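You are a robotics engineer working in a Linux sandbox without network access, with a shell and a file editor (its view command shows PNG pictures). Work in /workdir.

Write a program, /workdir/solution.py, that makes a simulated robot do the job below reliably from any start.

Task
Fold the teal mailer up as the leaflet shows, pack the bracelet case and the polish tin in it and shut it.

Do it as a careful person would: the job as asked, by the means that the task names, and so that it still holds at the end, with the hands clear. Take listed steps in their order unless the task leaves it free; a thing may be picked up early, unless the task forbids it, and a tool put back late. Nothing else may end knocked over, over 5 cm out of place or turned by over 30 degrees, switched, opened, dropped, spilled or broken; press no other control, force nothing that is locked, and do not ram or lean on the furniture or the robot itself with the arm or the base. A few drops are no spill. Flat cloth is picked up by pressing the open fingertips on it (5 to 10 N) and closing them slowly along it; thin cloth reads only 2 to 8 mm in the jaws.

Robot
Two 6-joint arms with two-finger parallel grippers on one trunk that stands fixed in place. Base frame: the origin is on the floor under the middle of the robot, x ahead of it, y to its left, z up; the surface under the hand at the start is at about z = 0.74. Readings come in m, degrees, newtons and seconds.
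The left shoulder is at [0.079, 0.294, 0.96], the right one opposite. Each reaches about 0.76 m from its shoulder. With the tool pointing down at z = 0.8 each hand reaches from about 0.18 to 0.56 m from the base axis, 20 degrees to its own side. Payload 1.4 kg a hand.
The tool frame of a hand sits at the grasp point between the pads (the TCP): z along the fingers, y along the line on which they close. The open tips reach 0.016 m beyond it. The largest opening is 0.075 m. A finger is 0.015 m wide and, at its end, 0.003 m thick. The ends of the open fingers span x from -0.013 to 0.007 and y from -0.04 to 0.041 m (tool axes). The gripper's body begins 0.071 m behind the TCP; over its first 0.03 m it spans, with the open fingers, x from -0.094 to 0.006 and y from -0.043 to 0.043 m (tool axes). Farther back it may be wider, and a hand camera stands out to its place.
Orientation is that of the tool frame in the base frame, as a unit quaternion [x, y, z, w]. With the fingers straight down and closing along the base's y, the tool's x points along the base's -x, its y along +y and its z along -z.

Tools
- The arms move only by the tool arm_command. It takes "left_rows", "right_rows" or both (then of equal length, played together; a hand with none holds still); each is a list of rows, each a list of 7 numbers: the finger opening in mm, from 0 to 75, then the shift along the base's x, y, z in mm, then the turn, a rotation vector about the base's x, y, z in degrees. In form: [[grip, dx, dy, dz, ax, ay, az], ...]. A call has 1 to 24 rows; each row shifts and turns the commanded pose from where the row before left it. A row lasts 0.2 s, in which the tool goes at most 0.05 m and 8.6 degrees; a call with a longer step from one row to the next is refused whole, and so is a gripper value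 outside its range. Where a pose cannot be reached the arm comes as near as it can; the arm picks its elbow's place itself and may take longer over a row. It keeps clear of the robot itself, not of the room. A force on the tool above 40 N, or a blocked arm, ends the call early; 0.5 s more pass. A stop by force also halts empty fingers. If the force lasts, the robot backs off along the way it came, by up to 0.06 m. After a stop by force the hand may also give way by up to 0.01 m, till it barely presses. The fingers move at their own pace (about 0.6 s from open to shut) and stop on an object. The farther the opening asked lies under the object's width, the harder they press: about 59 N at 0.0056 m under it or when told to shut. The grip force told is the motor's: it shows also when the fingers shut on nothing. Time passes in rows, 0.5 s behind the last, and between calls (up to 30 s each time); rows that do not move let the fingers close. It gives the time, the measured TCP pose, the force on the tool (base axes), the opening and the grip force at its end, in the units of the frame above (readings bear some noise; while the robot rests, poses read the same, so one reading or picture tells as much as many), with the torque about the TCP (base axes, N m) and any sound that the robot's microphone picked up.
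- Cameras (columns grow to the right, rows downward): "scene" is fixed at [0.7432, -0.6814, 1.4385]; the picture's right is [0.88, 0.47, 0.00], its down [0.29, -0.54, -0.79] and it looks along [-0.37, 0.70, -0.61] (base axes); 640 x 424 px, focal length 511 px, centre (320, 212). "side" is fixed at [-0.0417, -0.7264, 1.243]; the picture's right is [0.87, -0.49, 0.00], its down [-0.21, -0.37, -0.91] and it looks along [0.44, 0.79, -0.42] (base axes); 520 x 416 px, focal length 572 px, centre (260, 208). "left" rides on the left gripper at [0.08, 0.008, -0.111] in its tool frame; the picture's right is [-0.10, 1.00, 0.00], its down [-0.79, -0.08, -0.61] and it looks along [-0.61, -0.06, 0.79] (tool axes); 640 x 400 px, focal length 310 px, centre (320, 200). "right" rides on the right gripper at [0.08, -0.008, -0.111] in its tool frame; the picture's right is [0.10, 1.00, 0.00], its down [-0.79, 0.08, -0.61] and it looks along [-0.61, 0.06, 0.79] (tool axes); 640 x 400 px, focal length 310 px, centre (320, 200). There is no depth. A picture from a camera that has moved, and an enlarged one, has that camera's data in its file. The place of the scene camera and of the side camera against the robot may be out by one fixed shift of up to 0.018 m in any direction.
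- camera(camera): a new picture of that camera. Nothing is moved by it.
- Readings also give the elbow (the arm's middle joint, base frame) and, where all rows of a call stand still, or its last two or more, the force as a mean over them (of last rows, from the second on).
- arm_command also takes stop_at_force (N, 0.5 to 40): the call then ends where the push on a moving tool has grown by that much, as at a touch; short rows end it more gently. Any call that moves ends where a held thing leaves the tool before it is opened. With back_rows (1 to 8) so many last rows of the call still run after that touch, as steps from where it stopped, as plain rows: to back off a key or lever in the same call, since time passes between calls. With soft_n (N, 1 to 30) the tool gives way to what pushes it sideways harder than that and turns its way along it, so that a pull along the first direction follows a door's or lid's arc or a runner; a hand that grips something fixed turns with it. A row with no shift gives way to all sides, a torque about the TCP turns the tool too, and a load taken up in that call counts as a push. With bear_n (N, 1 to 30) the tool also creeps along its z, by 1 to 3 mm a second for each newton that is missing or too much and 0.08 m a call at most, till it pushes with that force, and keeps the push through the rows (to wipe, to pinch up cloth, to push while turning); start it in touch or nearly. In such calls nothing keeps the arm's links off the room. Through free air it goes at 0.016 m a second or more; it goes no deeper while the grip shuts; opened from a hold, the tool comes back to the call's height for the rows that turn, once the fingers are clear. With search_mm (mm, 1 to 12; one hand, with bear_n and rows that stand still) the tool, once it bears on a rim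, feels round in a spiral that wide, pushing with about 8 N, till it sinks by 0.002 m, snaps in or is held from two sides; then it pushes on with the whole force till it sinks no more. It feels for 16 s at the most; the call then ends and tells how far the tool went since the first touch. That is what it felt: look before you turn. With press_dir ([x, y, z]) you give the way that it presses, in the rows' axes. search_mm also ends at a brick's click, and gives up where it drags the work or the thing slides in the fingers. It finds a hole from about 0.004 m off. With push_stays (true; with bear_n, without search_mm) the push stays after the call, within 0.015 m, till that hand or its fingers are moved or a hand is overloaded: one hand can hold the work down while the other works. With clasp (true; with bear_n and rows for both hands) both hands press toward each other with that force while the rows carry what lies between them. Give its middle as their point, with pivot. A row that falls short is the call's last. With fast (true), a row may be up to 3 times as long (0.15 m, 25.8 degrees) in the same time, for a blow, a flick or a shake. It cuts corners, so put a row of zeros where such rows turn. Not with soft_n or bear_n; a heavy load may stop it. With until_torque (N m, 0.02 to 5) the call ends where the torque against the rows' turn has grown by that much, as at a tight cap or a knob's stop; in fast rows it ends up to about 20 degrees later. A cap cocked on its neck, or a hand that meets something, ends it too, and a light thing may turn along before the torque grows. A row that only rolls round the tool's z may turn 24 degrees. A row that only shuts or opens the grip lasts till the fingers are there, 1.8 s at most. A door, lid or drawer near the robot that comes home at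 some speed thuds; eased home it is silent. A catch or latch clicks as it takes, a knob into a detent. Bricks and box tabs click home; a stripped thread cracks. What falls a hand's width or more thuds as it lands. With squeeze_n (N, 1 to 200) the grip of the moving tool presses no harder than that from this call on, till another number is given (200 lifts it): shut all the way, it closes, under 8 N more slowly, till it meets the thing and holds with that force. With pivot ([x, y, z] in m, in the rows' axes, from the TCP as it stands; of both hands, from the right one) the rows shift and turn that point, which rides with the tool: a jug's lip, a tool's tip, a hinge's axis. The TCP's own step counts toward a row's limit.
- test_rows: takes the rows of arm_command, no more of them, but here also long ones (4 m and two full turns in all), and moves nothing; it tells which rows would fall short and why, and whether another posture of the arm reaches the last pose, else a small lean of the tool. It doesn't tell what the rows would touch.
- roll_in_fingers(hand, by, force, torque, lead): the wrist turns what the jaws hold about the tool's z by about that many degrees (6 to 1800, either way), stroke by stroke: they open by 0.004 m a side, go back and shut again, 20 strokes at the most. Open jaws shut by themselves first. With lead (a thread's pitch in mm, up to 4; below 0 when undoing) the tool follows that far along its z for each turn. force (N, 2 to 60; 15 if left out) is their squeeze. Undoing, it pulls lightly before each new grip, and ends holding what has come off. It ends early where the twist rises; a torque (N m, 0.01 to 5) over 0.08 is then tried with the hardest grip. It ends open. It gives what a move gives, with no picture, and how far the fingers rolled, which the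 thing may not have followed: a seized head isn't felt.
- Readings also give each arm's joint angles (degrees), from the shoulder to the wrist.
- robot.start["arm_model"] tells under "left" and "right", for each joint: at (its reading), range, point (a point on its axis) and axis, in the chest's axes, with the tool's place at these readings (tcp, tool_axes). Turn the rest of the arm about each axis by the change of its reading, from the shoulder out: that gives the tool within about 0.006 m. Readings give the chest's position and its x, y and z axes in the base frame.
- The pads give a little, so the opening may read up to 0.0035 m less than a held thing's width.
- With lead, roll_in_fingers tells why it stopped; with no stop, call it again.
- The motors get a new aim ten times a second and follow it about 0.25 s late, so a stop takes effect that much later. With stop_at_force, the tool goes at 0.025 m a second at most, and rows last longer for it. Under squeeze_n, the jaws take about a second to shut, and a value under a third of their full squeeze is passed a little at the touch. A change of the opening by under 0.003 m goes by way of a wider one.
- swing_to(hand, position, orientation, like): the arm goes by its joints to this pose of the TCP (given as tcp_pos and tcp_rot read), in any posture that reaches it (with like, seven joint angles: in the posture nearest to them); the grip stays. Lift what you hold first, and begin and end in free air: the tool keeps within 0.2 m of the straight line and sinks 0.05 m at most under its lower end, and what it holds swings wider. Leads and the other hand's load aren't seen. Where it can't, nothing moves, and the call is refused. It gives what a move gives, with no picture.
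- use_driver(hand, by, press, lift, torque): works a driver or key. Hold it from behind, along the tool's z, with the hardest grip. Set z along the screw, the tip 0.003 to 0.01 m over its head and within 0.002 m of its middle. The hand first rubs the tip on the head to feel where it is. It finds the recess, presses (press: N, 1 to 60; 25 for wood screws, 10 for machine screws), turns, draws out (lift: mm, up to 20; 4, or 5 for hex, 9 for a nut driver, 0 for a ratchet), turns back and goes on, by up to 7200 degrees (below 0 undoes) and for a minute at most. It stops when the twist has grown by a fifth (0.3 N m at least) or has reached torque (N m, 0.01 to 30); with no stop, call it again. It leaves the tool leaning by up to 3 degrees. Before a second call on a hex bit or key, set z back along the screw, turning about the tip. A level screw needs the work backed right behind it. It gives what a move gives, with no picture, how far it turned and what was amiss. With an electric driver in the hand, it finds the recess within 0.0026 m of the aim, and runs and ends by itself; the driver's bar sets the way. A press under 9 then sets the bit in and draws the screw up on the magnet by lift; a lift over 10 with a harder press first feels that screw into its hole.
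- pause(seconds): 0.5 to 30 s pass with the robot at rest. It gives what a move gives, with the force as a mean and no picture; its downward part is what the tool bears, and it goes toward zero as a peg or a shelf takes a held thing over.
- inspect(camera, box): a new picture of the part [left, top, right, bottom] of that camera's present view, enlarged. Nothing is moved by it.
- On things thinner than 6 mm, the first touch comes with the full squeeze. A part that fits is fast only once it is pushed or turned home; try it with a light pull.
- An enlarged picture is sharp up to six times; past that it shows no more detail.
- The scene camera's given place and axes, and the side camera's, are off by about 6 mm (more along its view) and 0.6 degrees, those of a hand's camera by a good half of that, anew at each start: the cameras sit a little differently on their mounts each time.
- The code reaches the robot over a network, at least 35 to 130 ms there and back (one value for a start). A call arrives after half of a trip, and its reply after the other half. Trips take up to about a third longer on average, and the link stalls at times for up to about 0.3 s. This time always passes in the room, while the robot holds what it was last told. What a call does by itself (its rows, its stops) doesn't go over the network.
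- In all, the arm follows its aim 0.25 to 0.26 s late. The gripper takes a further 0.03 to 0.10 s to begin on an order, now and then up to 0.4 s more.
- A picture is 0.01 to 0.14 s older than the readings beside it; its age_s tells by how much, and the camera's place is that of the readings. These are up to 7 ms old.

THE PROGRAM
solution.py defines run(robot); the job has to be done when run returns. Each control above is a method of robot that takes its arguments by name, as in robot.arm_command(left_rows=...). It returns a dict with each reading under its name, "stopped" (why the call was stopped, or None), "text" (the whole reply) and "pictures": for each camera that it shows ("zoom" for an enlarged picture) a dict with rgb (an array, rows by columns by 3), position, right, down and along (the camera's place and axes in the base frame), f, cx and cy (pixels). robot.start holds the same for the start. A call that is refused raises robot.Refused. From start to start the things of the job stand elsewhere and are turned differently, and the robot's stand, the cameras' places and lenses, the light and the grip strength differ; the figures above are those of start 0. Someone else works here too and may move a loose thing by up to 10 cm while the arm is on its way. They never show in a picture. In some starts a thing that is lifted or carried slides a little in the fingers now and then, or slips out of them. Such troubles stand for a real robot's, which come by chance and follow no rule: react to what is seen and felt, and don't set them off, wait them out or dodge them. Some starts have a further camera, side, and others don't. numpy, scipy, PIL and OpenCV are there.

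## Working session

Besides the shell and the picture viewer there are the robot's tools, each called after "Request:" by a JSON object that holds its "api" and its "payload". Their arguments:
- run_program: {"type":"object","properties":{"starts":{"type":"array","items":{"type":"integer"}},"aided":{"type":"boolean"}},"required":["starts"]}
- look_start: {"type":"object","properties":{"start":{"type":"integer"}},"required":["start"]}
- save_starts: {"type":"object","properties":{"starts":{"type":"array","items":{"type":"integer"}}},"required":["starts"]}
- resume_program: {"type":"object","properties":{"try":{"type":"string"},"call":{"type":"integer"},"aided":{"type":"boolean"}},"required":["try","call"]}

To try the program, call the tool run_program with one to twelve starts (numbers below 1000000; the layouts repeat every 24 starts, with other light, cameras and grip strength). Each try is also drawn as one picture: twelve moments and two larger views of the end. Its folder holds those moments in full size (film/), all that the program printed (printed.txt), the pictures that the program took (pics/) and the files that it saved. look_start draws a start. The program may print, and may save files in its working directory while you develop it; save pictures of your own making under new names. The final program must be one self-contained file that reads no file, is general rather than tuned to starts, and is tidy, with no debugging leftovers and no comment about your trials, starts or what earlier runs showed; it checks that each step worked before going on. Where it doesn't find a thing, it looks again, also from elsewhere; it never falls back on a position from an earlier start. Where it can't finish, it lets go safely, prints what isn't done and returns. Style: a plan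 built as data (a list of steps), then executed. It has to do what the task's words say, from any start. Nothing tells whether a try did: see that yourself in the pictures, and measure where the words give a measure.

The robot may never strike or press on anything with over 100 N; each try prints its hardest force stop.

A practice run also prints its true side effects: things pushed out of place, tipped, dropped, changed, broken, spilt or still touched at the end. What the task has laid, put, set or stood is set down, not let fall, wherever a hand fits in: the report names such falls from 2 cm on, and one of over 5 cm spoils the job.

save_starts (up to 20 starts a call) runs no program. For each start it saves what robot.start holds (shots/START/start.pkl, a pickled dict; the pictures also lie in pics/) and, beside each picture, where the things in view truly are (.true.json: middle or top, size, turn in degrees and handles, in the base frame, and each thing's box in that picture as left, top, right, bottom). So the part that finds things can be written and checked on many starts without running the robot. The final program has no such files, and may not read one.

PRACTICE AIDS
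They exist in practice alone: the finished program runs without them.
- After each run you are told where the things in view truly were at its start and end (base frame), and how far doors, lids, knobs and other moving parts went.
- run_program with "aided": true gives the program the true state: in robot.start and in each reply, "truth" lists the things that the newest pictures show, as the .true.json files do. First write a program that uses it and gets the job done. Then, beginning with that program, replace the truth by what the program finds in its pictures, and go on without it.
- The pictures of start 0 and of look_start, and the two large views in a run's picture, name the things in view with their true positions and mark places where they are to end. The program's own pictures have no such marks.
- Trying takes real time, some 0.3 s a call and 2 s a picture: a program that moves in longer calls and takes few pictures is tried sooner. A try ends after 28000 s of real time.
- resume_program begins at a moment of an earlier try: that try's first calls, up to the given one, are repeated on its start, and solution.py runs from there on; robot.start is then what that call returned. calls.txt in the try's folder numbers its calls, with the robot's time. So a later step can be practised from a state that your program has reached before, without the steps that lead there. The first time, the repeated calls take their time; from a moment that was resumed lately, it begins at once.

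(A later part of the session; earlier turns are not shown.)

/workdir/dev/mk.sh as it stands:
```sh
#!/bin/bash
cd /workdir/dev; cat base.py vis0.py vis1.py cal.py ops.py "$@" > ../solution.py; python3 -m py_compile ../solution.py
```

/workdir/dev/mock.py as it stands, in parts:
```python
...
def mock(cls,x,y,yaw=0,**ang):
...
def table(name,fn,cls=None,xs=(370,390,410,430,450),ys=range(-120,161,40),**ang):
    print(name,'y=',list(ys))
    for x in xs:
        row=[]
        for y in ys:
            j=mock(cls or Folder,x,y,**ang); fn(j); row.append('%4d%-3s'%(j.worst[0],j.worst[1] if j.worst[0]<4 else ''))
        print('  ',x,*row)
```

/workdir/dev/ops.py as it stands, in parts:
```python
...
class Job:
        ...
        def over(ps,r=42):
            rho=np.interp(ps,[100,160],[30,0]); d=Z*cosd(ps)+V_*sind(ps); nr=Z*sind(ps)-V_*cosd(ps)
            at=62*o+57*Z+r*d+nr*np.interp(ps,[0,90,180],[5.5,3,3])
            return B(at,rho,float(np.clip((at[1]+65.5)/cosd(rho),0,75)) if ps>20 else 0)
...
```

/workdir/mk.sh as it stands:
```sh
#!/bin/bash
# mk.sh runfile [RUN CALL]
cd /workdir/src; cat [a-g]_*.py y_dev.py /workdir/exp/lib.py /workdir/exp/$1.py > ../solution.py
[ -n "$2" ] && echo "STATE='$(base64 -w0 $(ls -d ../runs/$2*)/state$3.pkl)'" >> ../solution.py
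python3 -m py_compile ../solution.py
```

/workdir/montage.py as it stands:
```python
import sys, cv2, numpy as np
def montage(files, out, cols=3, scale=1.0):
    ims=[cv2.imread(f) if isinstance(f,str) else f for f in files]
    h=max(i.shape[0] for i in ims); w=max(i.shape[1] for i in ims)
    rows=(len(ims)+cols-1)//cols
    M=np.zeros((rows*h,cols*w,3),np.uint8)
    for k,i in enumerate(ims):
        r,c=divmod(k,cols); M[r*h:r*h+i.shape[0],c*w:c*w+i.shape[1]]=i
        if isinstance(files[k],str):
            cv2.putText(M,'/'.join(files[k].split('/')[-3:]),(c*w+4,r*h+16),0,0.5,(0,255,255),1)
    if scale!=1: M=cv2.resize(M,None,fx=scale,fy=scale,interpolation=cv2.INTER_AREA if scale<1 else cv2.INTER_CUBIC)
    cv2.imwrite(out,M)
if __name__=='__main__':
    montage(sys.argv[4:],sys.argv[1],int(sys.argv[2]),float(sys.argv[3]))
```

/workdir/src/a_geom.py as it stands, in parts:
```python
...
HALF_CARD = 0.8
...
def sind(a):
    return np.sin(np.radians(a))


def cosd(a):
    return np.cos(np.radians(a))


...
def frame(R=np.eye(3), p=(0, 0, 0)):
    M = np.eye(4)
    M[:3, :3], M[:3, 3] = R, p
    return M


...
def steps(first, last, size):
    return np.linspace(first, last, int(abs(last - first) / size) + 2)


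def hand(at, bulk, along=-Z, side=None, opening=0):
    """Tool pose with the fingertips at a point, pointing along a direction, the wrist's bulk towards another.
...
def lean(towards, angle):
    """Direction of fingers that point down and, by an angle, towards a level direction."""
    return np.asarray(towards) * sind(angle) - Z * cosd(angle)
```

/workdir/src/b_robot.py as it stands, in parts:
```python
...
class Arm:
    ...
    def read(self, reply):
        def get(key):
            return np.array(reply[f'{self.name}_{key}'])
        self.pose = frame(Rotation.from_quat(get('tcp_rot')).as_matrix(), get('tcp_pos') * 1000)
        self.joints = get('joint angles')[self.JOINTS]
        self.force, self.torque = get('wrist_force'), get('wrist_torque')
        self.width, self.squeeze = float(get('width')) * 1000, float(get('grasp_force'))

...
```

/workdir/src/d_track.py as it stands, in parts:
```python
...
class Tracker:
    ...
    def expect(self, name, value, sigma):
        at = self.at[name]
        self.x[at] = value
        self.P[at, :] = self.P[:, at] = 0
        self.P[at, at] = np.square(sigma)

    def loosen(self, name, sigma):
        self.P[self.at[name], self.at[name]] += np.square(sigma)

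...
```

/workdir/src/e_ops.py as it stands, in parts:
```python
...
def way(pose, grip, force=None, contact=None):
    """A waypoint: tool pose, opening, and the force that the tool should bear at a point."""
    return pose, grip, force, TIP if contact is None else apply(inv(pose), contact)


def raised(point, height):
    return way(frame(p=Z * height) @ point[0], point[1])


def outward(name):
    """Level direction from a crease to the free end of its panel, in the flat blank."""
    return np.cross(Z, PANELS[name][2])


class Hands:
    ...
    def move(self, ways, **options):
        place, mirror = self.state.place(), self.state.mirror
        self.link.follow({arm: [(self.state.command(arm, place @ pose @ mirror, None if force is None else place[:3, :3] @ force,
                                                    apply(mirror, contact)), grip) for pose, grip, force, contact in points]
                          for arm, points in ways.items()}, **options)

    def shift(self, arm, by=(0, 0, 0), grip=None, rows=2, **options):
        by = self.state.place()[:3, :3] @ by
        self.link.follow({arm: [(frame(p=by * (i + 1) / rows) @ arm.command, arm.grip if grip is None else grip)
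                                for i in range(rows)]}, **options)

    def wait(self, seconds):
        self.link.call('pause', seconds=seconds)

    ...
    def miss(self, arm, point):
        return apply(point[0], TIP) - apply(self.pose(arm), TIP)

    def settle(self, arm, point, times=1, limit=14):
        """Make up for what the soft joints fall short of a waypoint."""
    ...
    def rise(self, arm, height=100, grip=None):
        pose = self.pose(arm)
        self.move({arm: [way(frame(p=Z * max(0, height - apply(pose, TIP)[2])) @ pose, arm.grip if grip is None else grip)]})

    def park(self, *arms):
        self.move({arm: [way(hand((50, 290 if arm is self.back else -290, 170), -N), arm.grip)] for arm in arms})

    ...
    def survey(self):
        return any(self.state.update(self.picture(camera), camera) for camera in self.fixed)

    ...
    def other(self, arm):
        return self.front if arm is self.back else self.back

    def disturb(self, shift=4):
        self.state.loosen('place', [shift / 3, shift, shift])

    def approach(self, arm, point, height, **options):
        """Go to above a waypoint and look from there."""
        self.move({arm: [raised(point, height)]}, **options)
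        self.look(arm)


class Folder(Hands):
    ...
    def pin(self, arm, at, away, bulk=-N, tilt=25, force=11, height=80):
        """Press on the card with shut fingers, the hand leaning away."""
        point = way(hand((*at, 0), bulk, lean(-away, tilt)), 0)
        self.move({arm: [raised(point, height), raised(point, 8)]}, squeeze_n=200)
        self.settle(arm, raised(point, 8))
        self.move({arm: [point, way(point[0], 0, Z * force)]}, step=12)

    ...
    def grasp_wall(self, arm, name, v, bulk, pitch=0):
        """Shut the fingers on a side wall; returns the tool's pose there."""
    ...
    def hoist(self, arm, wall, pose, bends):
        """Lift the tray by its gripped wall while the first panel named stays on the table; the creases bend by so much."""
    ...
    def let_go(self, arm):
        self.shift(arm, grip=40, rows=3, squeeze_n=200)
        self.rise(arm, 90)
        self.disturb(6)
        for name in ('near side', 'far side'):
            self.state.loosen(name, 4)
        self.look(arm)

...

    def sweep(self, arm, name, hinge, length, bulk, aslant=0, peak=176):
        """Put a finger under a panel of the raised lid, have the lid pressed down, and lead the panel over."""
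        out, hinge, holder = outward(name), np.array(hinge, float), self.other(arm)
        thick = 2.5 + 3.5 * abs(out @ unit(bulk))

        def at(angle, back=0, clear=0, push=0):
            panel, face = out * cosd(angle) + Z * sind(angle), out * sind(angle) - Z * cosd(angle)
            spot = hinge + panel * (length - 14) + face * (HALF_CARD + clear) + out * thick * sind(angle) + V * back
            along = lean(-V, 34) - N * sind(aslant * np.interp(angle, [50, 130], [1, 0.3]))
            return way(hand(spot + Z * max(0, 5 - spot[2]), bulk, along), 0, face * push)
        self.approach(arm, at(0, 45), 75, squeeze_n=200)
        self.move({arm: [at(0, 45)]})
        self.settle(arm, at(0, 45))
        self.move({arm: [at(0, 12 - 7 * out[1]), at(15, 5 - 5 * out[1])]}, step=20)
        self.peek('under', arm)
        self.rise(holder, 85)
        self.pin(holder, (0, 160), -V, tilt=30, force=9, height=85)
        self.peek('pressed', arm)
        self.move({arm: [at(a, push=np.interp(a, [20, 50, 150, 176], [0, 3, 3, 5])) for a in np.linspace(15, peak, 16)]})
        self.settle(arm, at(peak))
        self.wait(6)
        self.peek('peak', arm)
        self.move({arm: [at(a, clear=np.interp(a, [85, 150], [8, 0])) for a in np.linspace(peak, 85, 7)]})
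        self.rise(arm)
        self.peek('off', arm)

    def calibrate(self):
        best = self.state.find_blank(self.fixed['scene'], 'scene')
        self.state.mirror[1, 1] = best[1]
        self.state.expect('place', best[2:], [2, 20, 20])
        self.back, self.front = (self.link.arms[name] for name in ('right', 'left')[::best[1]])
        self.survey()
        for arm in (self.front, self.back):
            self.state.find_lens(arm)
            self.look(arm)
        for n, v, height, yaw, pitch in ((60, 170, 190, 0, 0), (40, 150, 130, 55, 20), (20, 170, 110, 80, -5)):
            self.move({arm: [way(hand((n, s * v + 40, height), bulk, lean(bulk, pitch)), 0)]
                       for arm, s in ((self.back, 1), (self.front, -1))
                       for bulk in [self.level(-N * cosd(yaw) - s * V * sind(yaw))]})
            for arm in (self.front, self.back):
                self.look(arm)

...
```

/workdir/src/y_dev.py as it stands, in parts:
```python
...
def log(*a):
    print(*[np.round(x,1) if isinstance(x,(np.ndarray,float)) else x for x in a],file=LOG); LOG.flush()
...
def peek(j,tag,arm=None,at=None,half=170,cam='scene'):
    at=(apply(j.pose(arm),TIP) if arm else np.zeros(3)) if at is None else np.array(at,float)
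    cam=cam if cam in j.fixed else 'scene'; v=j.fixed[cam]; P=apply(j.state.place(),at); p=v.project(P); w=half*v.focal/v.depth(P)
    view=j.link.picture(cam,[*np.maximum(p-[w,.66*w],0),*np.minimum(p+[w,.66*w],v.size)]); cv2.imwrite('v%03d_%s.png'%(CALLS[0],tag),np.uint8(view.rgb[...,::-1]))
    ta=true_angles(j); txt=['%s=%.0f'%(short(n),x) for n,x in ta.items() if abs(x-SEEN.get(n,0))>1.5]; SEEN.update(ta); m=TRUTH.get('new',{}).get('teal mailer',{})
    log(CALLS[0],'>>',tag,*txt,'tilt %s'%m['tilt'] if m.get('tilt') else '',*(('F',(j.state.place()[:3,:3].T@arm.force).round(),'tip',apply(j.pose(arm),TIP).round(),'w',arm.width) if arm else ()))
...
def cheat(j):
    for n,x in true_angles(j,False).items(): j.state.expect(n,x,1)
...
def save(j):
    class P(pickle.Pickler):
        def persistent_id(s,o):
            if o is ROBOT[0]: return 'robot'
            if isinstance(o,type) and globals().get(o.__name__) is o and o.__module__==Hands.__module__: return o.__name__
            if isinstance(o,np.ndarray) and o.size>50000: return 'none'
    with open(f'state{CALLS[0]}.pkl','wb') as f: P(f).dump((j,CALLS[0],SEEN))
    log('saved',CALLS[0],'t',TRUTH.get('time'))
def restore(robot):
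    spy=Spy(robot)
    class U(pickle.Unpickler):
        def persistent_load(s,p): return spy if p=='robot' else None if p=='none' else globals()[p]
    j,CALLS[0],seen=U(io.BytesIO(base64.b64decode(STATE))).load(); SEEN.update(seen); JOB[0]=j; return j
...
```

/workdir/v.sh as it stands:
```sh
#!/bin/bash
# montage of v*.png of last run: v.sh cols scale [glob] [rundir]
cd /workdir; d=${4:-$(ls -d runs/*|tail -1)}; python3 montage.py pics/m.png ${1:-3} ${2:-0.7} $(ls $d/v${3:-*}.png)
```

View /workdir/pics/m.png

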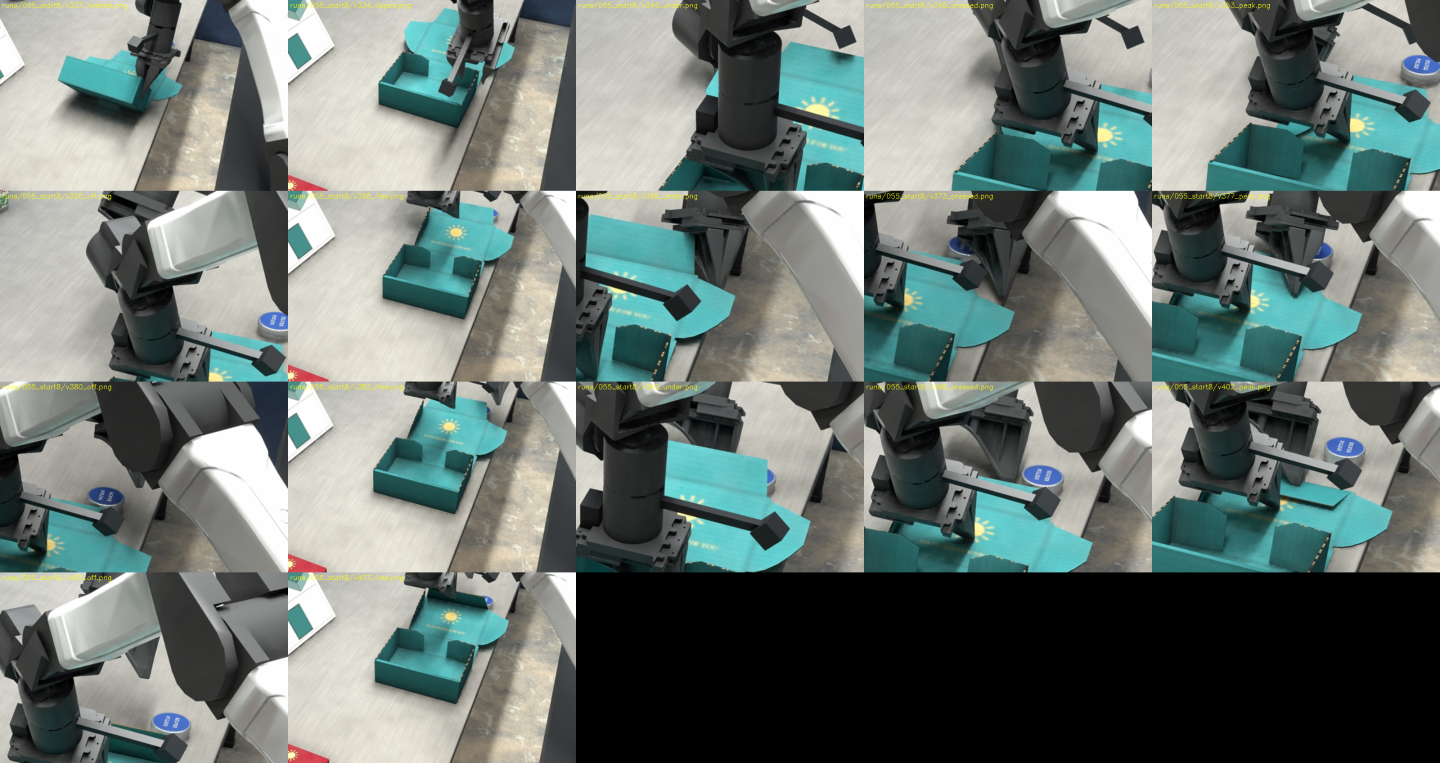

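```bash
cd /workdir
python3 - <<'E'
s=open('src/e_ops.py').read()
a=s.index('    def sweep('); b=s.index("    def calibrate(")
s=s[:a]+'''    def sweep(self, arm, name, hinge, length, bulk, away, hold, aslant=0, peak=176):
        """Put a finger under a panel of the raised lid, have the lid pressed down, and lead the panel over."""
        out, hinge, holder = outward(name), np.array(hinge, float), self.other(arm)
        across = 1 - abs(out @ away)

        def at(angle, back=0, clear=0, push=0):
            panel, face = out * cosd(angle) + Z * sind(angle), out * sind(angle) - Z * cosd(angle)
            spot = hinge + panel * (length - 14) + face * (HALF_CARD + clear) + out * (2.5 + 3.5 * across) * sind(angle) + away * back
            along = lean(-away, 34) - N * sind(aslant * np.interp(angle, [50, 130], [1, 0.3]))
            return way(hand(spot + Z * max(0, 5 - spot[2]), bulk, along), 0, face * push)
        outside = at(0, 30 + 12 * across)
        self.approach(arm, outside, 75, squeeze_n=200)
        self.move({arm: [outside]})
        self.settle(arm, outside)
        self.move({arm: [at(0, 5 + 7 * across), at(15, 5 * across)]}, step=20)
        self.peek('under', arm)
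        self.rise(holder, 85)
        self.pin(holder, hold, -V, tilt=30, force=9, height=85)
        self.peek('pressed', arm)
        self.move({arm: [at(a, push=np.interp(a, [20, 50, 150, 176], [0, 3, 3, 5])) for a in np.linspace(15, peak, 16)]})
        self.settle(arm, at(peak))
        self.wait(6)
        self.peek('peak', arm)
        self.move({arm: [at(a, clear=np.interp(a, [85, 150], [8, 0])) for a in np.linspace(peak, 0.58 * peak - 17, 7)]})
        self.rise(arm)

    def shut(self, arm, holder):
        """Lead the lid up and over with a fingertip behind it, while the other hand holds the floor down."""
        def at(wall, lid, reach=104, back=0, push=0):
            face = lean(V, wall + lid)
            spot = 64.5 * V + 57 * lean(V, 90 + wall) + reach * lean(V, 90 + wall + lid) + face * (1 + 2.5 * sind(wall + lid)) + V * back
            return way(hand(spot + Z * max(0, 5 - spot[2]), -N, lean(-V, np.interp(wall + lid, [60, 120], [34, 20]))), 0, face * push)
        self.approach(arm, at(0, 0, back=45), 110, squeeze_n=200)
        self.move({arm: [at(0, 0, back=45)]})
        self.settle(arm, at(0, 0, back=45))
        self.move({arm: [at(0, 0, back=5)]}, step=20)
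        self.move({arm: [at(a, a / 9, push=1.5) for a in np.linspace(8, 90, 10)]}, step=25)
        self.peek('up', arm, half=260)
        self.move({arm: [at(90, a, 106 - a / 4, push=2) for a in np.linspace(10, 32, 4)]}, step=25)
        self.peek('over', arm, half=260)
        pose = self.pose(holder)
        self.move({holder: [way(pose @ frame(p=-Z * d), 0) for d in (10, 140)]})
        self.park(holder)
        self.peek('alone', arm, half=260)
        for lids in ((40, 50), (58, 66), (72, 78), (84, 90)):
            self.move({arm: [at(90, a, 98, push=3) for a in lids]}, step=15)
            self.peek('lid%d' % lids[-1], at=(0, 0, 60), half=160)
            log('   ', self.miss(arm, at(90, lids[-1], 98)), arm.force)
        self.move({arm: [at(90, 90, 98, push=7)]})
        self.wait(8)
        self.peek('pressed', at=(0, 0, 60), half=160)
        self.rise(arm, 170)
        self.peek('free', at=(0, 0, 60), half=160)

'''+s[b:]
open('src/e_ops.py','w').write(s)
E
cat > dev/m3.py <<'E'
exec(open('/workdir/dev/mock.py').read())
k=dict(ys=range(40,161,40),xs=(370,400,430),near_side=90,far_side=90); log=lambda *a:0
def nop(j): j.pin=lambda *a,**k:0; j.rise=lambda *a,**k:0; j.park=j.rise; return j
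table('near wing',lambda j:nop(j).sweep(j.back,'near wing',(82.3,205,0),52,-V,N,0),**k)
def sh(j):
    j.pin(j.front,(25,20),-V,tilt=35); nop(j).shut(j.back,j.front)
table('shut',sh,**k)
E
python3 dev/m3.py
cat > exp/b.py <<'E'
def run(robot):
    j=restore(robot); a,h=j.front,j.back; cheat(j); j.state.expect('near wing',0,1)
    p=j.grasp_wall(a,'near side',-10,V,30); j.hoist(a,'near side',p,{'back wall':50})
    j.state.expect('place',[0,400,130],[2,5,5]); j.move({a:[raised(way(p,0),3)]}); j.settle(a,way(p,0))
    j.state.expect('back wall',18,5); j.let_go(a); j.peek('tipped',half=300); save(j)
    for name,hinge,L,bulk,away,hold,sl in(('near wing',(82.3,205,0),52,-V,N,(-40,160),0),('far wing',(-82.3,200,0),52,-N,V,(10,160),18),('flap',(15,243.5,0),49,-N,V,(10,160),0)):
        j.pin(a,(20,25),-V,tilt=5,force=7,height=100); j.state.loosen('back wall',5); j.disturb(8); j.survey()
        j.sweep(h,name,hinge,L,bulk,away,hold,sl); j.state.expect(name,100,6); j.rise(a,100); save(j)
    j.pin(a,(25,20),-V,tilt=35,force=8,height=110); j.disturb(8); j.survey(); j.shut(h,a); j.park(h); j.wait(10); j.peek('end',at=(0,0,60)); save(j)
E
./mk.sh b 054 317
```

```text
near wing y= [40, 80, 120, 160]
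   370  -18r3    -8r3    -5rb    -5rb 
   400  -17r3    -7r3     2r3    12   
   430  -14r3    -5r3     3r3    13   
shut y= [40, 80, 120, 160]
   370   21      20       9     -99rX 
   400   25      13     -22r3   -99rX 
   430   13     -14r3   -99rX   -99rX 
```

```bash
cd /workdir; sed -i 's/lean(-V, np.interp(wall + lid, \[60, 120\], \[34, 20\]))), 0, face \* push)/lean(-V, 34) - N * sind(8)), 0, face * push)/' src/e_ops.py; python3 dev/m3.py | tail -4; ./mk.sh b 054 317
```

```text
shut y= [40, 80, 120, 160]
   370   17      16      16      17   
   400   25      24      24      24   
   430   34      33      27      10   
```

Request:
{"api": "resume_program", "payload": {"try": "054_start8", "call": 317, "aided": true}}

```text
start 8: the program ran to its end; ended at 627 s after 114 calls; force stops 0; side effects: none; picture: runs/056_start8/film.png
truly, at the start (base frame, m): teal mailer middle [0.421, 0.046, 0.741], turned 167.0 degrees; bracelet case middle [0.548, 0.357, 0.748], turned -2.0 degrees; teal mailer inside top [0.421, 0.045, 0.742], turned 167.0 degrees; polish tin middle [0.363, -0.313, 0.748], turned 94.0 degrees; teal mailer right front ear middle [0.331, 0.161, 0.741], turned to -0.0 degrees (shut 90.0, open 0.0); teal mailer right lid wing middle [0.277, -0.111, 0.741], turned to 0.0 degrees (shut 90.0, open 0.0); teal mailer right back ear middle [0.289, -0.017, 0.741], turned to 0.0 degrees (shut 90.0, open 0.0); teal mailer right side middle [0.309, 0.072, 0.741], turned to -0.0 degrees (shut 90.0, open 0.0); teal mailer lid middle [0.379, -0.132, 0.741], turned to -0.0 degrees (shut 90.0, open 0.0); teal mailer back wall middle [0.399, -0.045, 0.741], turned to -0.0 degrees (shut 90.0, open 0.0); teal mailer front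 wall middle [0.442, 0.137, 0.741], turned to -0.0 degrees (shut 90.0, open 0.0); teal mailer wall top middle [0.449, 0.167, 0.741], turned to -0.0 degrees (shut 90.0, open 0.0); teal mailer inner wall middle [0.456, 0.196, 0.741], turned to -0.0 degrees (shut 90.0, open 0.0); teal mailer lid flap middle [0.359, -0.215, 0.741], turned to -0.0 degrees (shut 90.0, open 0.0); teal mailer left lid wing middle [0.479, -0.159, 0.741], turned to 0.0 degrees (shut 90.0, open 0.0); teal mailer left back ear middle [0.511, -0.069, 0.741], turned to 0.0 degrees (shut 90.0, open 0.0)
truly, at the end (base frame, m): teal mailer middle [0.428, 0.346, 0.741], turned 176.0 degrees; bracelet case middle [0.562, 0.4, 0.748], turned -36.0 degrees; teal mailer inside top [0.428, 0.345, 0.742], turned 176.0 degrees; polish tin middle [0.363, -0.313, 0.748], turned 94.0 degrees; teal mailer wall top middle [0.432, 0.409, 0.798], turned to 89.4 degrees (shut 90.0, open 0.0); teal mailer right side middle [0.341, 0.352, 0.77], turned to 89.2 degrees (shut 90.0, open 0.0); teal mailer inner wall middle [0.432, 0.406, 0.77], turned to 89.9 degrees (shut 90.0, open 0.0); teal mailer front wall middle [0.432, 0.411, 0.77], turned to 89.5 degrees (shut 90.0, open 0.0); teal mailer right back ear middle [0.367, 0.286, 0.77], turned to 85.5 degrees (shut 90.0, open 0.0); teal mailer left side middle [0.514, 0.341, 0.77], turned to 89.2 degrees (shut 90.0, open 0.0); teal mailer right lid wing middle [0.341, 0.205, 0.831], turned to 102.4 degrees (shut 90.0, open 0.0); teal mailer back wall middle [0.422, 0.258, 0.757], turned to 33.7 degrees (shut 90.0, open 0.0); teal mailer left back ear middle [0.481, 0.279, 0.77], turned to 86.1 degrees (shut 90.0, open 0.0); teal mailer lid middle [0.418, 0.189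, 0.813], turned to 8.2 degrees (shut 90.0, open 0.0); teal mailer lid flap middle [0.416, 0.164, 0.868], turned to 103.1 degrees (shut 90.0, open 0.0); teal mailer left lid wing middle [0.509, 0.194, 0.83], turned to 66.7 degrees (shut 90.0, open 0.0)
truly, parts that move: teal mailer right front ear turns from 90 (shut) to 0 (open) degrees: -0 at the start, -0 to 89.7 on the way, 89.7 at the end; teal mailer right lid wing turns from 90 (shut) to 0 (open) degrees: 0 at the start, 0 to 172 on the way, 102.4 at the end; teal mailer right back ear turns from 90 (shut) to 0 (open) degrees: 0 at the start, 0 to 90 on the way, 85.5 at the end; teal mailer right side turns from 90 (shut) to 0 (open) degrees: -0 at the start, -0 to 89.7 on the way, 89.2 at the end; teal mailer lid turns from 90 (shut) to 0 (open) degrees: -0 at the start, -0.7 to 26.3 on the way, 8.2 at the end; teal mailer back wall turns from 90 (shut) to 0 (open) degrees: -0 at the start, -0 to 90.4 on the way, 33.7 at the end; teal mailer front wall turns from 90 (shut) to 0 (open) degrees: -0 at the start, -0 to 90.4 on the way, 89.5 at the end; teal mailer wall top turns from 90 (shut) to 0 (open) degrees: -0 at the start, -0 to 89.4 on the way, 89.4 at the end
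```

```bash
cd /workdir; cat runs/056_start8/log.txt | sed 's/ B\[.*//' | cut -c1-200; python3 montage.py pics/m.png 4 0.55 $(ls runs/056_start8/v*.png | tail -12)
```

```text
319 left 0.78
327 >> hoisted nbe=87 bw=46 fbe=87 lid=3 tilt 49 F [ 0. -3.  2.] tip [85. 38. 76.] w 1.6
333 left 0.75 bw=16/16~0 lid=-1/-0~0 nbe=84/85~0
334 >> tipped 
saved 334 t 471.9
338 scene 0.92
340 right 0.84
  [341] right hand out of reach, approached as far as the arm can: row 3 (row 3: the arm would meet the robot's body; short by 0.021 m and 0.0 degrees)
  [342] right hand out of reach, approached as far as the arm can: row 1 (row 1: the arm would meet the robot's body; short by 0.007 m and 0.0 degrees)
344 >> under  F [ 1.  1. -2.] tip [121. 208.   7.] w 0.0
349 >> pressed nw=14 tilt 15 F [ 0. -0. -1.] tip [123. 208.   6.] w 0.0
353 >> peak nw=172 tilt 15 F [ 6.  3. 13.] tip [ 48. 210.   5.] w 0.0
saved 356 t 508.8
360 scene 0.93 nw=103/102~1
362 right 0.91
365 >> under  F [8. 2. 2.] tip [-120.  209.    8.] w 0.0
370 >> pressed fw=26 tilt 15 F [-0.  1. -0.] tip [-122.  211.    7.] w 0.0
374 >> peak fw=115 tilt 15 F [-6.  3.  5.] tip [-85. 208.   6.] w 0.0
saved 377 t 543.5
381 scene 0.90 fw=67/100~6
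383 right 0.70
387 >> under  F [ 0. -0.  0.] tip [ 14. 282.   5.] w 0.0
392 >> pressed flap=24 tilt 15 F [-1.  1.  1.] tip [ 14. 282.   4.] w 0.0
396 >> peak flap=172 tilt 15 F [ 4.  9. 14.] tip [ 15. 214.   8.] w 0.0
saved 399 t 576.7
403 scene 0.91 flap=103/100~6
405 right 0.77 flap=103/107~4
410 >> up lid=10 bw=90 nbe=90 fbe=90 tilt 1 F [4. 3. 1.] tip [  2.  49. 159.] w 0.0
412 >> over lid=26 tilt 1 F [9. 9. 4.] tip [  2.  21. 150.] w 0.0
415 >> alone lid=12 bw=56 nbe=88 fbe=88  F [1. 3. 1.] tip [  2.  15. 145.] w 0.0
417 >> lid50 bw=50 
    [-3.   0.7 10. ] [-2.3 -3.   0.1]
419 >> lid66 bw=40 
    [-0.3 -1.8 13.8] [-0.4 -0.7 -0.2]
421 >> lid78 
    [ 1.9 -4.  16.1] [-0.2 -0.8  1.5]
423 >> lid90 bw=34 
    [ 3.7 -4.6 14.7] [-4.5 -4.9  2.6]
426 >> pressed bw=26 tilt 2
428 >> free bw=34 
431 >> end 
saved 431 t 627.2
```

View /workdir/pics/m.png

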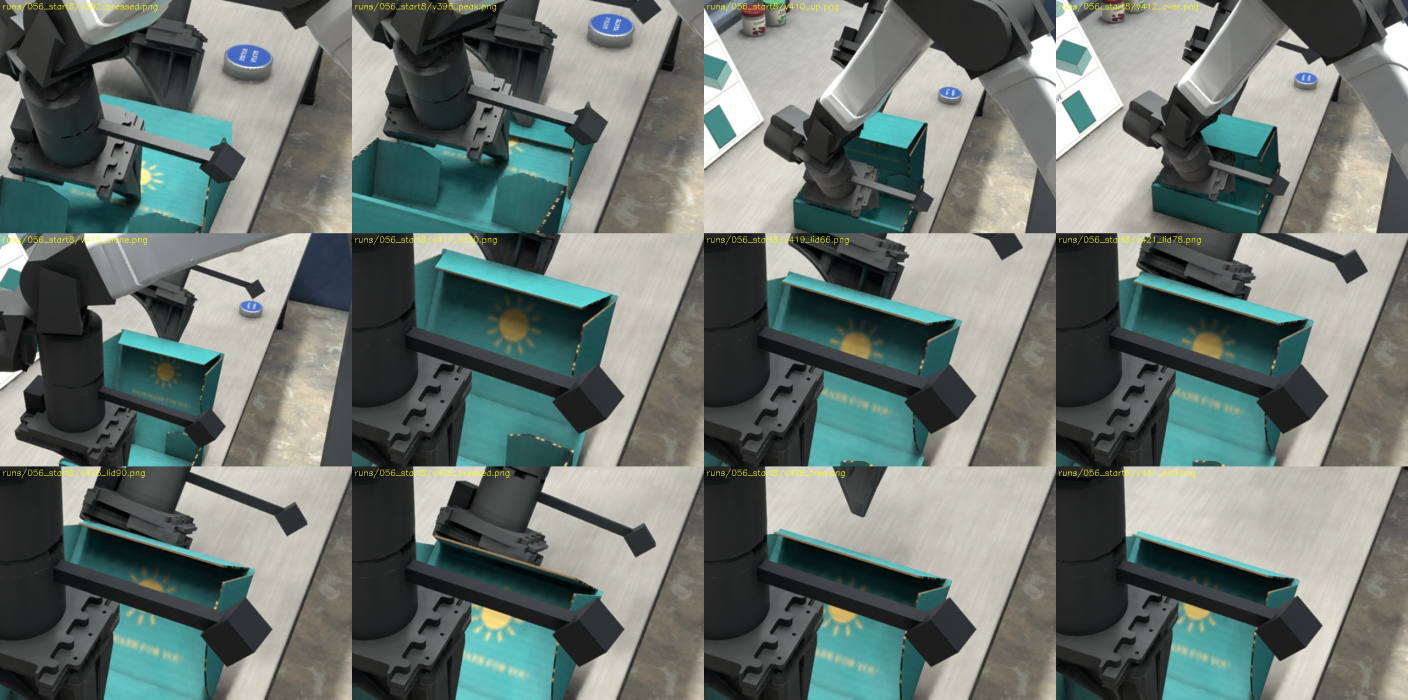

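```bash
cd /workdir
python3 - <<'E'
s=open('src/e_ops.py').read()
a=s.index("        self.approach(arm, at(0, 0, back=45)"); b=s.index("        for lids in")
s=s[:a]+'''        stop = way(hand((0, -68.5, 30), -N, lean(V, 22)), 0)
        self.approach(holder, way(frame(p=-V * 12) @ stop[0], 0), 60, squeeze_n=200)
        self.move({holder: [way(frame(p=-V * 12) @ stop[0], 0), stop]}, step=15)
        self.settle(holder, stop)
        self.approach(arm, at(0, 0, back=45), 110, squeeze_n=200)
        self.move({arm: [at(0, 0, back=45)]})
        self.settle(arm, at(0, 0, back=45))
        self.move({arm: [at(0, 0, back=5)]}, step=20)
        self.move({arm: [at(a, a / 9, push=1.5) for a in np.linspace(8, 45, 5)]}, step=25)
        self.peek('half', arm, half=260,cam='side')
        self.move({arm: [at(a, a / 9, push=1.5) for a in np.linspace(52, 90, 5)]}, step=25)
        self.peek('up', arm, half=260,cam='side')
        self.move({arm: [at(90, a, 106 - a / 4, push=2) for a in np.linspace(10, 32, 4)]}, step=25)
        self.peek('over', arm, half=260,cam='side')
'''+s[b:]
s=s.replace("self.peek('lid%d' % lids[-1], at=(0, 0, 60), half=160)","self.peek('lid%d' % lids[-1], at=(0, 0, 60), half=160,cam='side')")
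s=s.replace("""        self.rise(arm, 170)
""","""        self.rise(arm, 170)
        self.shift(holder, -V * 15)
        self.rise(holder, 120)
""")
open('src/e_ops.py','w').write(s)
E
cat > exp/b.py <<'E'
def run(robot):
    j=restore(robot); a,h=j.front,j.back; cheat(j); j.state.expect('flap',103,2)
    j.disturb(8); j.survey(); j.shut(h,a); j.park(h,a); j.wait(10); j.peek('end',at=(0,0,60)); save(j)
E
./mk.sh b 056 399
```

```text
(no output)
```

Request:
{"api": "resume_program", "payload": {"try": "056_start8", "call": 399, "aided": true}}

```text
start 8: the program ran to its end; ended at 628 s after 34 calls; force stops 0; side effects: none; picture: runs/057_start8/film.png
truly, at the start (base frame, m): teal mailer middle [0.421, 0.046, 0.741], turned 167.0 degrees; bracelet case middle [0.548, 0.357, 0.748], turned -2.0 degrees; teal mailer inside top [0.421, 0.045, 0.742], turned 167.0 degrees; polish tin middle [0.363, -0.313, 0.748], turned 94.0 degrees; teal mailer right front ear middle [0.331, 0.161, 0.741], turned to -0.0 degrees (shut 90.0, open 0.0); teal mailer right lid wing middle [0.277, -0.111, 0.741], turned to 0.0 degrees (shut 90.0, open 0.0); teal mailer right back ear middle [0.289, -0.017, 0.741], turned to 0.0 degrees (shut 90.0, open 0.0); teal mailer right side middle [0.309, 0.072, 0.741], turned to -0.0 degrees (shut 90.0, open 0.0); teal mailer lid middle [0.379, -0.132, 0.741], turned to -0.0 degrees (shut 90.0, open 0.0); teal mailer back wall middle [0.399, -0.045, 0.741], turned to -0.0 degrees (shut 90.0, open 0.0); teal mailer front wall middle [0.442, 0.137, 0.741], turned to -0.0 degrees (shut 90.0, open 0.0); teal mailer wall top middle [0.449, 0.167, 0.741], turned to -0.0 degrees (shut 90.0, open 0.0); teal mailer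 inner wall middle [0.456, 0.196, 0.741], turned to -0.0 degrees (shut 90.0, open 0.0); teal mailer lid flap middle [0.359, -0.215, 0.741], turned to -0.0 degrees (shut 90.0, open 0.0); teal mailer left lid wing middle [0.479, -0.159, 0.741], turned to 0.0 degrees (shut 90.0, open 0.0); teal mailer left back ear middle [0.511, -0.069, 0.741], turned to 0.0 degrees (shut 90.0, open 0.0)
truly, at the end (base frame, m): teal mailer middle [0.425, 0.263, 0.741], turned 175.0 degrees; bracelet case middle [0.548, 0.357, 0.748], turned -2.0 degrees; teal mailer inside top [0.425, 0.262, 0.742], turned 175.0 degrees; polish tin middle [0.363, -0.313, 0.748], turned 94.0 degrees; teal mailer inner wall middle [0.431, 0.337, 0.806], turned to 50.0 degrees (shut 90.0, open 0.0); teal mailer wall top middle [0.432, 0.361, 0.789], turned to 44.9 degrees (shut 90.0, open 0.0); teal mailer right front ear middle [0.364, 0.331, 0.776], turned to 89.8 degrees (shut 90.0, open 0.0); teal mailer front wall middle [0.431, 0.345, 0.764], turned to 53.4 degrees (shut 90.0, open 0.0); teal mailer right side middle [0.331, 0.271, 0.769], turned to 74.2 degrees (shut 90.0, open 0.0); teal mailer left front ear middle [0.495, 0.324, 0.776], turned to 82.9 degrees (shut 90.0, open 0.0); teal mailer right back ear middle [0.354, 0.211, 0.776], turned to 99.0 degrees (shut 90.0, open 0.0); teal mailer left side middle [0.518, 0.256, 0.769], turned to 74.5 degrees (shut 90.0, open 0.0); teal mailer lid flap middle [0.411, 0.098, 0.893], turned to 84.2 degrees (shut 90.0, open 0.0); teal mailer right lid wing middle [0.337, 0.141, 0.846], turned to 102.2 degrees (shut 90.0, open 0.0); teal mailer left back ear middle [0.485, 0.201, 0.776], turned to 99.2 degrees (shut 90.0, open 0.0); teal mailer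 back wall middle [0.418, 0.18, 0.762], turned to 48.4 degrees (shut 90.0, open 0.0)
truly, parts that move: teal mailer right front ear turns from 90 (shut) to 0 (open) degrees: -0 at the start, -0 to 111.7 on the way, 89.8 at the end; teal mailer right lid wing turns from 90 (shut) to 0 (open) degrees: 0 at the start, 0 to 172 on the way, 102.2 at the end; teal mailer right back ear turns from 90 (shut) to 0 (open) degrees: 0 at the start, 0 to 172 on the way, 99 at the end; teal mailer right side turns from 90 (shut) to 0 (open) degrees: -0 at the start, -0 to 89.7 on the way, 74.2 at the end; teal mailer lid turns from 90 (shut) to 0 (open) degrees: -0 at the start, -1.3 to 27.8 on the way, 0.7 at the end; teal mailer back wall turns from 90 (shut) to 0 (open) degrees: -0 at the start, -0 to 110.9 on the way, 48.4 at the end; teal mailer front wall turns from 90 (shut) to 0 (open) degrees: -0 at the start, -0 to 91 on the way, 53.4 at the end; teal mailer wall top turns from 90 (shut) to 0 (open) degrees: -0 at the start, -0 to 89.4 on the way, 44.9 at the end
```

```bash
cd /workdir; cat runs/057_start8/log.txt | sed 's/ B\[.*//' | cut -c1-200; ./v.sh 4 0.55
```

```text
400 scene 0.86 flap=103/103~0 fw=67/100~6
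402 left 0.85 fw=67/98~6
406 right 0.80 fw=67/89~2
411 >> half lid=7 bw=42 tilt 3 F [ 2.  2. -2.] tip [  4. 173. 117.] w 0.0
413 >> up bw=72 nbe=89 fbe=89 tilt 29 F [0. 1. 2.] tip [  2.  51. 160.] w 0.0
415 >> over lid=17 bw=90 fbe=90 tilt 26 F [4. 5. 2.] tip [  1.  19. 141.] w 0.0
417 >> lid50 lid=28 nbe=92 fbe=93 flap=98 tilt 25
    [  2.5 -12.2  -9.9] [-3.1 -9.8  4.5]
419 >> lid66 lid=25 nbe=112 fbe=112 flap=111 tilt 30
    [  5.2 -11.9 -37.3] [ -5.7 -12.9  14. ]
421 >> lid78 nbe=117 fbe=117 flap=130 tilt 39
    [  5.    4.3 -64.4] [ -2.4 -11.3  17.2]
423 >> lid90 nbe=122 fbe=122 tilt 39
    [  6.4   5.2 -83.5] [-10.1 -21.   23. ]
426 >> pressed wt=35 lid=-1 iw=43 bw=111 ffe=95 nfe=95 flap=140 nbe=172 fbe=172 tilt 36
430 >> free flap=81 bw=66 nbe=108 fbe=109 ns=74 iw=49 fs=74 fw=54 ffe=88 tilt 12
433 >> end wt=45 ffe=83 nbe=99 flap=84 fbe=99 bw=48 
saved 433 t 627.4
```

View /workdir/pics/m.png

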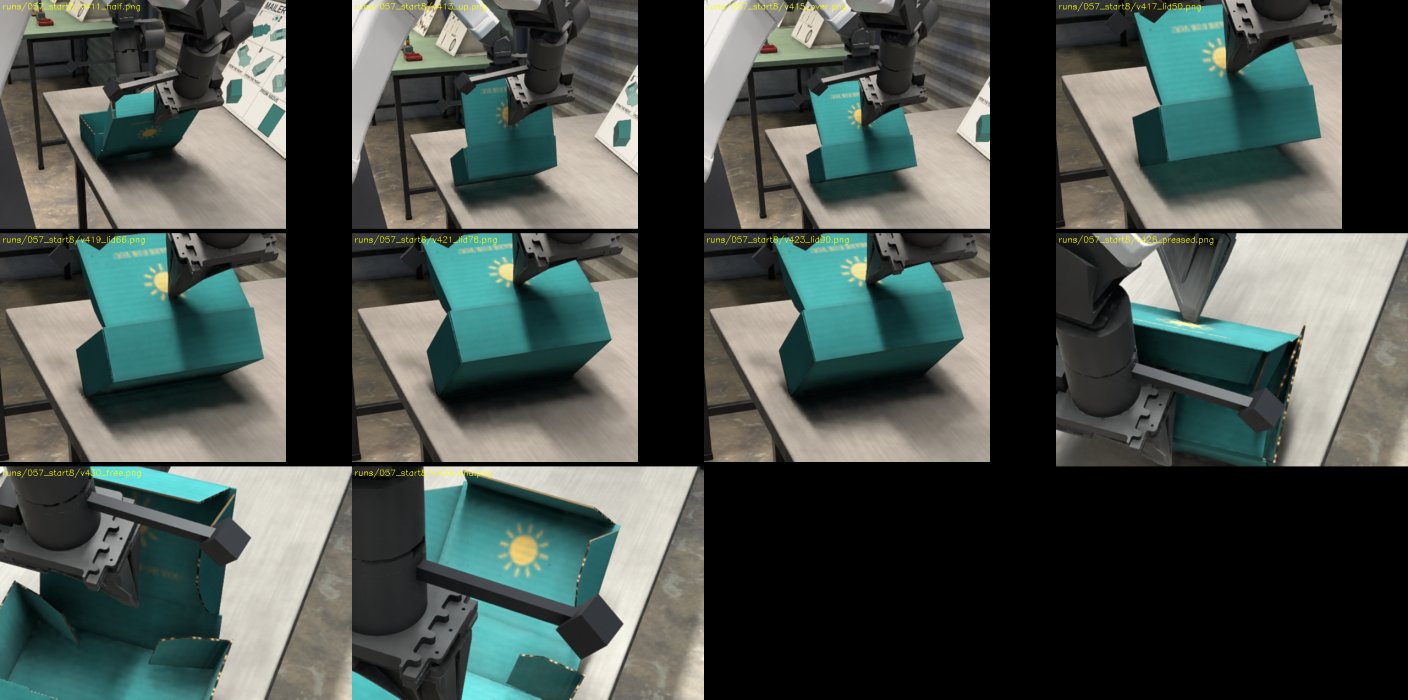

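```bash
cd /workdir
python3 - <<'E'
s=open('src/e_ops.py').read()
a=s.index("    def shut("); b=s.index("    def calibrate(")
s=s[:a]+'''    def shut(self, arm, holder):
        """Lead the lid over with its front fold between the open fingers, while the other hand stops the tray."""
        def at(angle, back=0, push=2):
            wall = min(90, 0.9 * angle)
            ridge = 64.5 * V + 57 * lean(V, 90 + wall) + 123 * lean(V, 90 + angle) + lean(V, angle)
            roll, opening = np.interp(angle, [100, 150], [34, 10]), np.interp(angle, [50, 68], [62, 30])
            skew, along = 128.5 - roll - angle, lean(-V, roll)
            spot = ridge + along * 8
            if skew < 38.5:
                spot = ridge - lean(V, 90 + angle) * max(8, min(opening, 30) * cosd(38.5 + max(skew, -38.5)) / sind(77))
            force = push * (lean(V, angle) * 0.7 - along * np.interp(angle, [55, 75], [0, 1]))
            return way(hand(spot + V * back, -N, along - N * sind(8), V, opening), opening, force)
        stop = way(hand((0, -68.5, 30), -N, lean(V, 25)), 0)
        self.approach(holder, way(frame(p=-V * 12) @ stop[0], 0), 60, squeeze_n=200)
        self.move({holder: [way(frame(p=-V * 12) @ stop[0], 0), stop]}, step=15)
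        self.settle(holder, stop)
        start = self.state['back wall'] + self.state['lid']
        self.approach(arm, at(start, 8, 0), 70, squeeze_n=200)
        self.move({arm: [at(start, 8, 0)]})
        self.settle(arm, at(start, 8, 0))
        self.peek('start', arm, half=200, cam='side')
        stages = [start, 45, 70, 100, 120, 138, 150, 160, 170, 180]
        for first, last in zip(stages, stages[1:]):
            self.move({arm: [at(a) for a in steps(first, last, 7)[1:]]}, step=25)
            self.peek('a%d' % last, at=(0, 30, 80), half=200, cam='side' if last < 125 else 'scene')
            log('   ', self.miss(arm, at(last)), arm.force)
            if np.linalg.norm(self.miss(arm, at(last))) > 28:
                return
            if last == 138:
                self.shift(holder, -V * 15)
                self.move({holder: [way(frame(p=(0, -100, 60)) @ stop[0], 0)]})
        self.move({arm: [at(180, push=6)]})
        self.wait(8)
        self.peek('pressed', at=(0, 0, 60), half=160)
        self.rise(arm, 170)
        self.peek('free', at=(0, 0, 60), half=160)

'''+s[b:]
open('src/e_ops.py','w').write(s)
E
cat > exp/b.py <<'E'
def run(robot):
    j=restore(robot); a,h=j.front,j.back; cheat(j); j.state.expect('flap',103,2); j.state.expect('far wing',67,2)
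    j.disturb(8); j.survey(); j.shut(h,a); j.wait(10); j.peek('end',at=(0,0,60)); save(j)
E
./mk.sh b 056 399
```

```text
(no output)
```

Request:
{"api": "resume_program", "payload": {"try": "056_start8", "call": 399, "aided": true}}

```text
start 8: the program ran to its end; ended at 603 s after 18 calls; force stops 0; side effects: post mailer front is still touched; post mailer lid is still touched; post mailer flap is still touched; picture: runs/058_start8/film.png
truly, at the start (base frame, m): teal mailer middle [0.421, 0.046, 0.741], turned 167.0 degrees; bracelet case middle [0.548, 0.357, 0.748], turned -2.0 degrees; teal mailer inside top [0.421, 0.045, 0.742], turned 167.0 degrees; polish tin middle [0.363, -0.313, 0.748], turned 94.0 degrees; teal mailer right front ear middle [0.331, 0.161, 0.741], turned to -0.0 degrees (shut 90.0, open 0.0); teal mailer right lid wing middle [0.277, -0.111, 0.741], turned to 0.0 degrees (shut 90.0, open 0.0); teal mailer right back ear middle [0.289, -0.017, 0.741], turned to 0.0 degrees (shut 90.0, open 0.0); teal mailer right side middle [0.309, 0.072, 0.741], turned to -0.0 degrees (shut 90.0, open 0.0); teal mailer lid middle [0.379, -0.132, 0.741], turned to -0.0 degrees (shut 90.0, open 0.0); teal mailer back wall middle [0.399, -0.045, 0.741], turned to -0.0 degrees (shut 90.0, open 0.0); teal mailer front wall middle [0.442, 0.137, 0.741], turned to -0.0 degrees (shut 90.0, open 0.0); teal mailer wall top middle [0.449, 0.167, 0.741], turned to -0.0 degrees (shut 90.0, open 0.0); teal mailer inner wall middle [0.456, 0.196, 0.741], turned to -0.0 degrees (shut 90.0, open 0.0); teal mailer lid flap middle [0.359, -0.215, 0.741], turned to -0.0 degrees (shut 90.0, open 0.0); teal mailer left lid wing middle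 [0.479, -0.159, 0.741], turned to 0.0 degrees (shut 90.0, open 0.0); teal mailer left back ear middle [0.511, -0.069, 0.741], turned to 0.0 degrees (shut 90.0, open 0.0)
truly, at the end (base frame, m): teal mailer middle [0.418, 0.143, 0.741], turned 178.0 degrees; bracelet case middle [0.548, 0.357, 0.748], turned -2.0 degrees; teal mailer inside top [0.418, 0.142, 0.742], turned 178.0 degrees; polish tin middle [0.363, -0.313, 0.748], turned 94.0 degrees; teal mailer lid flap middle [0.416, 0.045, 0.915], turned to 95.4 degrees (shut 90.0, open 0.0); teal mailer front wall middle [0.42, 0.208, 0.77], turned to 90.4 degrees (shut 90.0, open 0.0); teal mailer inner wall middle [0.42, 0.202, 0.77], turned to 90.0 degrees (shut 90.0, open 0.0); teal mailer wall top middle [0.42, 0.205, 0.798], turned to 89.3 degrees (shut 90.0, open 0.0); teal mailer lid middle [0.416, 0.051, 0.852], turned to -28.5 degrees (shut 90.0, open 0.0); teal mailer right lid wing middle [0.338, 0.069, 0.865], turned to 102.5 degrees (shut 90.0, open 0.0); teal mailer left lid wing middle [0.507, 0.064, 0.864], turned to 66.9 degrees (shut 90.0, open 0.0); teal mailer right side middle [0.332, 0.146, 0.77], turned to 89.2 degrees (shut 90.0, open 0.0); teal mailer left side middle [0.505, 0.141, 0.77], turned to 89.2 degrees (shut 90.0, open 0.0); teal mailer back wall middle [0.417, 0.079, 0.77], turned to 90.6 degrees (shut 90.0, open 0.0); teal mailer right back ear middle [0.36, 0.085, 0.77], turned to 94.1 degrees (shut 90.0, open 0.0); teal mailer left back ear middle [0.474, 0.082, 0.77], turned to 94.2 degrees (shut 90.0, open 0.0)
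truly, parts that move: teal mailer right front ear turns from 90 (shut) to 0 (open) degrees: -0 at the start, -0 to 89.6 on the way, 89.6 at the end; teal mailer right lid wing turns from 90 (shut) to 0 (open) degrees: 0 at the start, 0 to 102.5 on the way, 102.5 at the end; teal mailer right back ear turns from 90 (shut) to 0 (open) degrees: 0 at the start, 0 to 94.1 on the way, 94.1 at the end; teal mailer right side turns from 90 (shut) to 0 (open) degrees: -0 at the start, -0 to 89.6 on the way, 89.2 at the end; teal mailer lid turns from 90 (shut) to 0 (open) degrees: -0 at the start, -28.5 to 5.6 on the way, -28.5 at the end; teal mailer back wall turns from 90 (shut) to 0 (open) degrees: -0 at the start, -0 to 90.6 on the way, 90.6 at the end; teal mailer front wall turns from 90 (shut) to 0 (open) degrees: -0 at the start, -0 to 90.4 on the way, 90.4 at the end; teal mailer wall top turns from 90 (shut) to 0 (open) degrees: -0 at the start, -0 to 89.3 on the way, 89.3 at the end
```

```bash
cd /workdir; cat runs/058_start8/log.txt | sed 's/ B\[.*//' | cut -c1-200; ./v.sh 4 0.55
```

```text
400 scene 0.88 flap=103/103~0
402 left 0.92
406 right 0.91
409 >> start  F [ 1. -0.  1.] tip [ -1. 217.  57.] w 61.8
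411 >> a45 lid=6 nbe=86 tilt 1
    [-3.4  0.   1.9] [-5.  -2.1 -0.9]
413 >> a70 flap=97 lid=-6 fbe=88 nbe=88 
    [-4.5 -7.2  3.7] [-2.9 -4.   0.8]
415 >> a100 flap=95 lid=-28 bw=91 nbe=94 
    [ -2.8 -32.5  -7.7] [ -4.2 -13.8  11.1]
417 >> end 
saved 417 t 602.9
```

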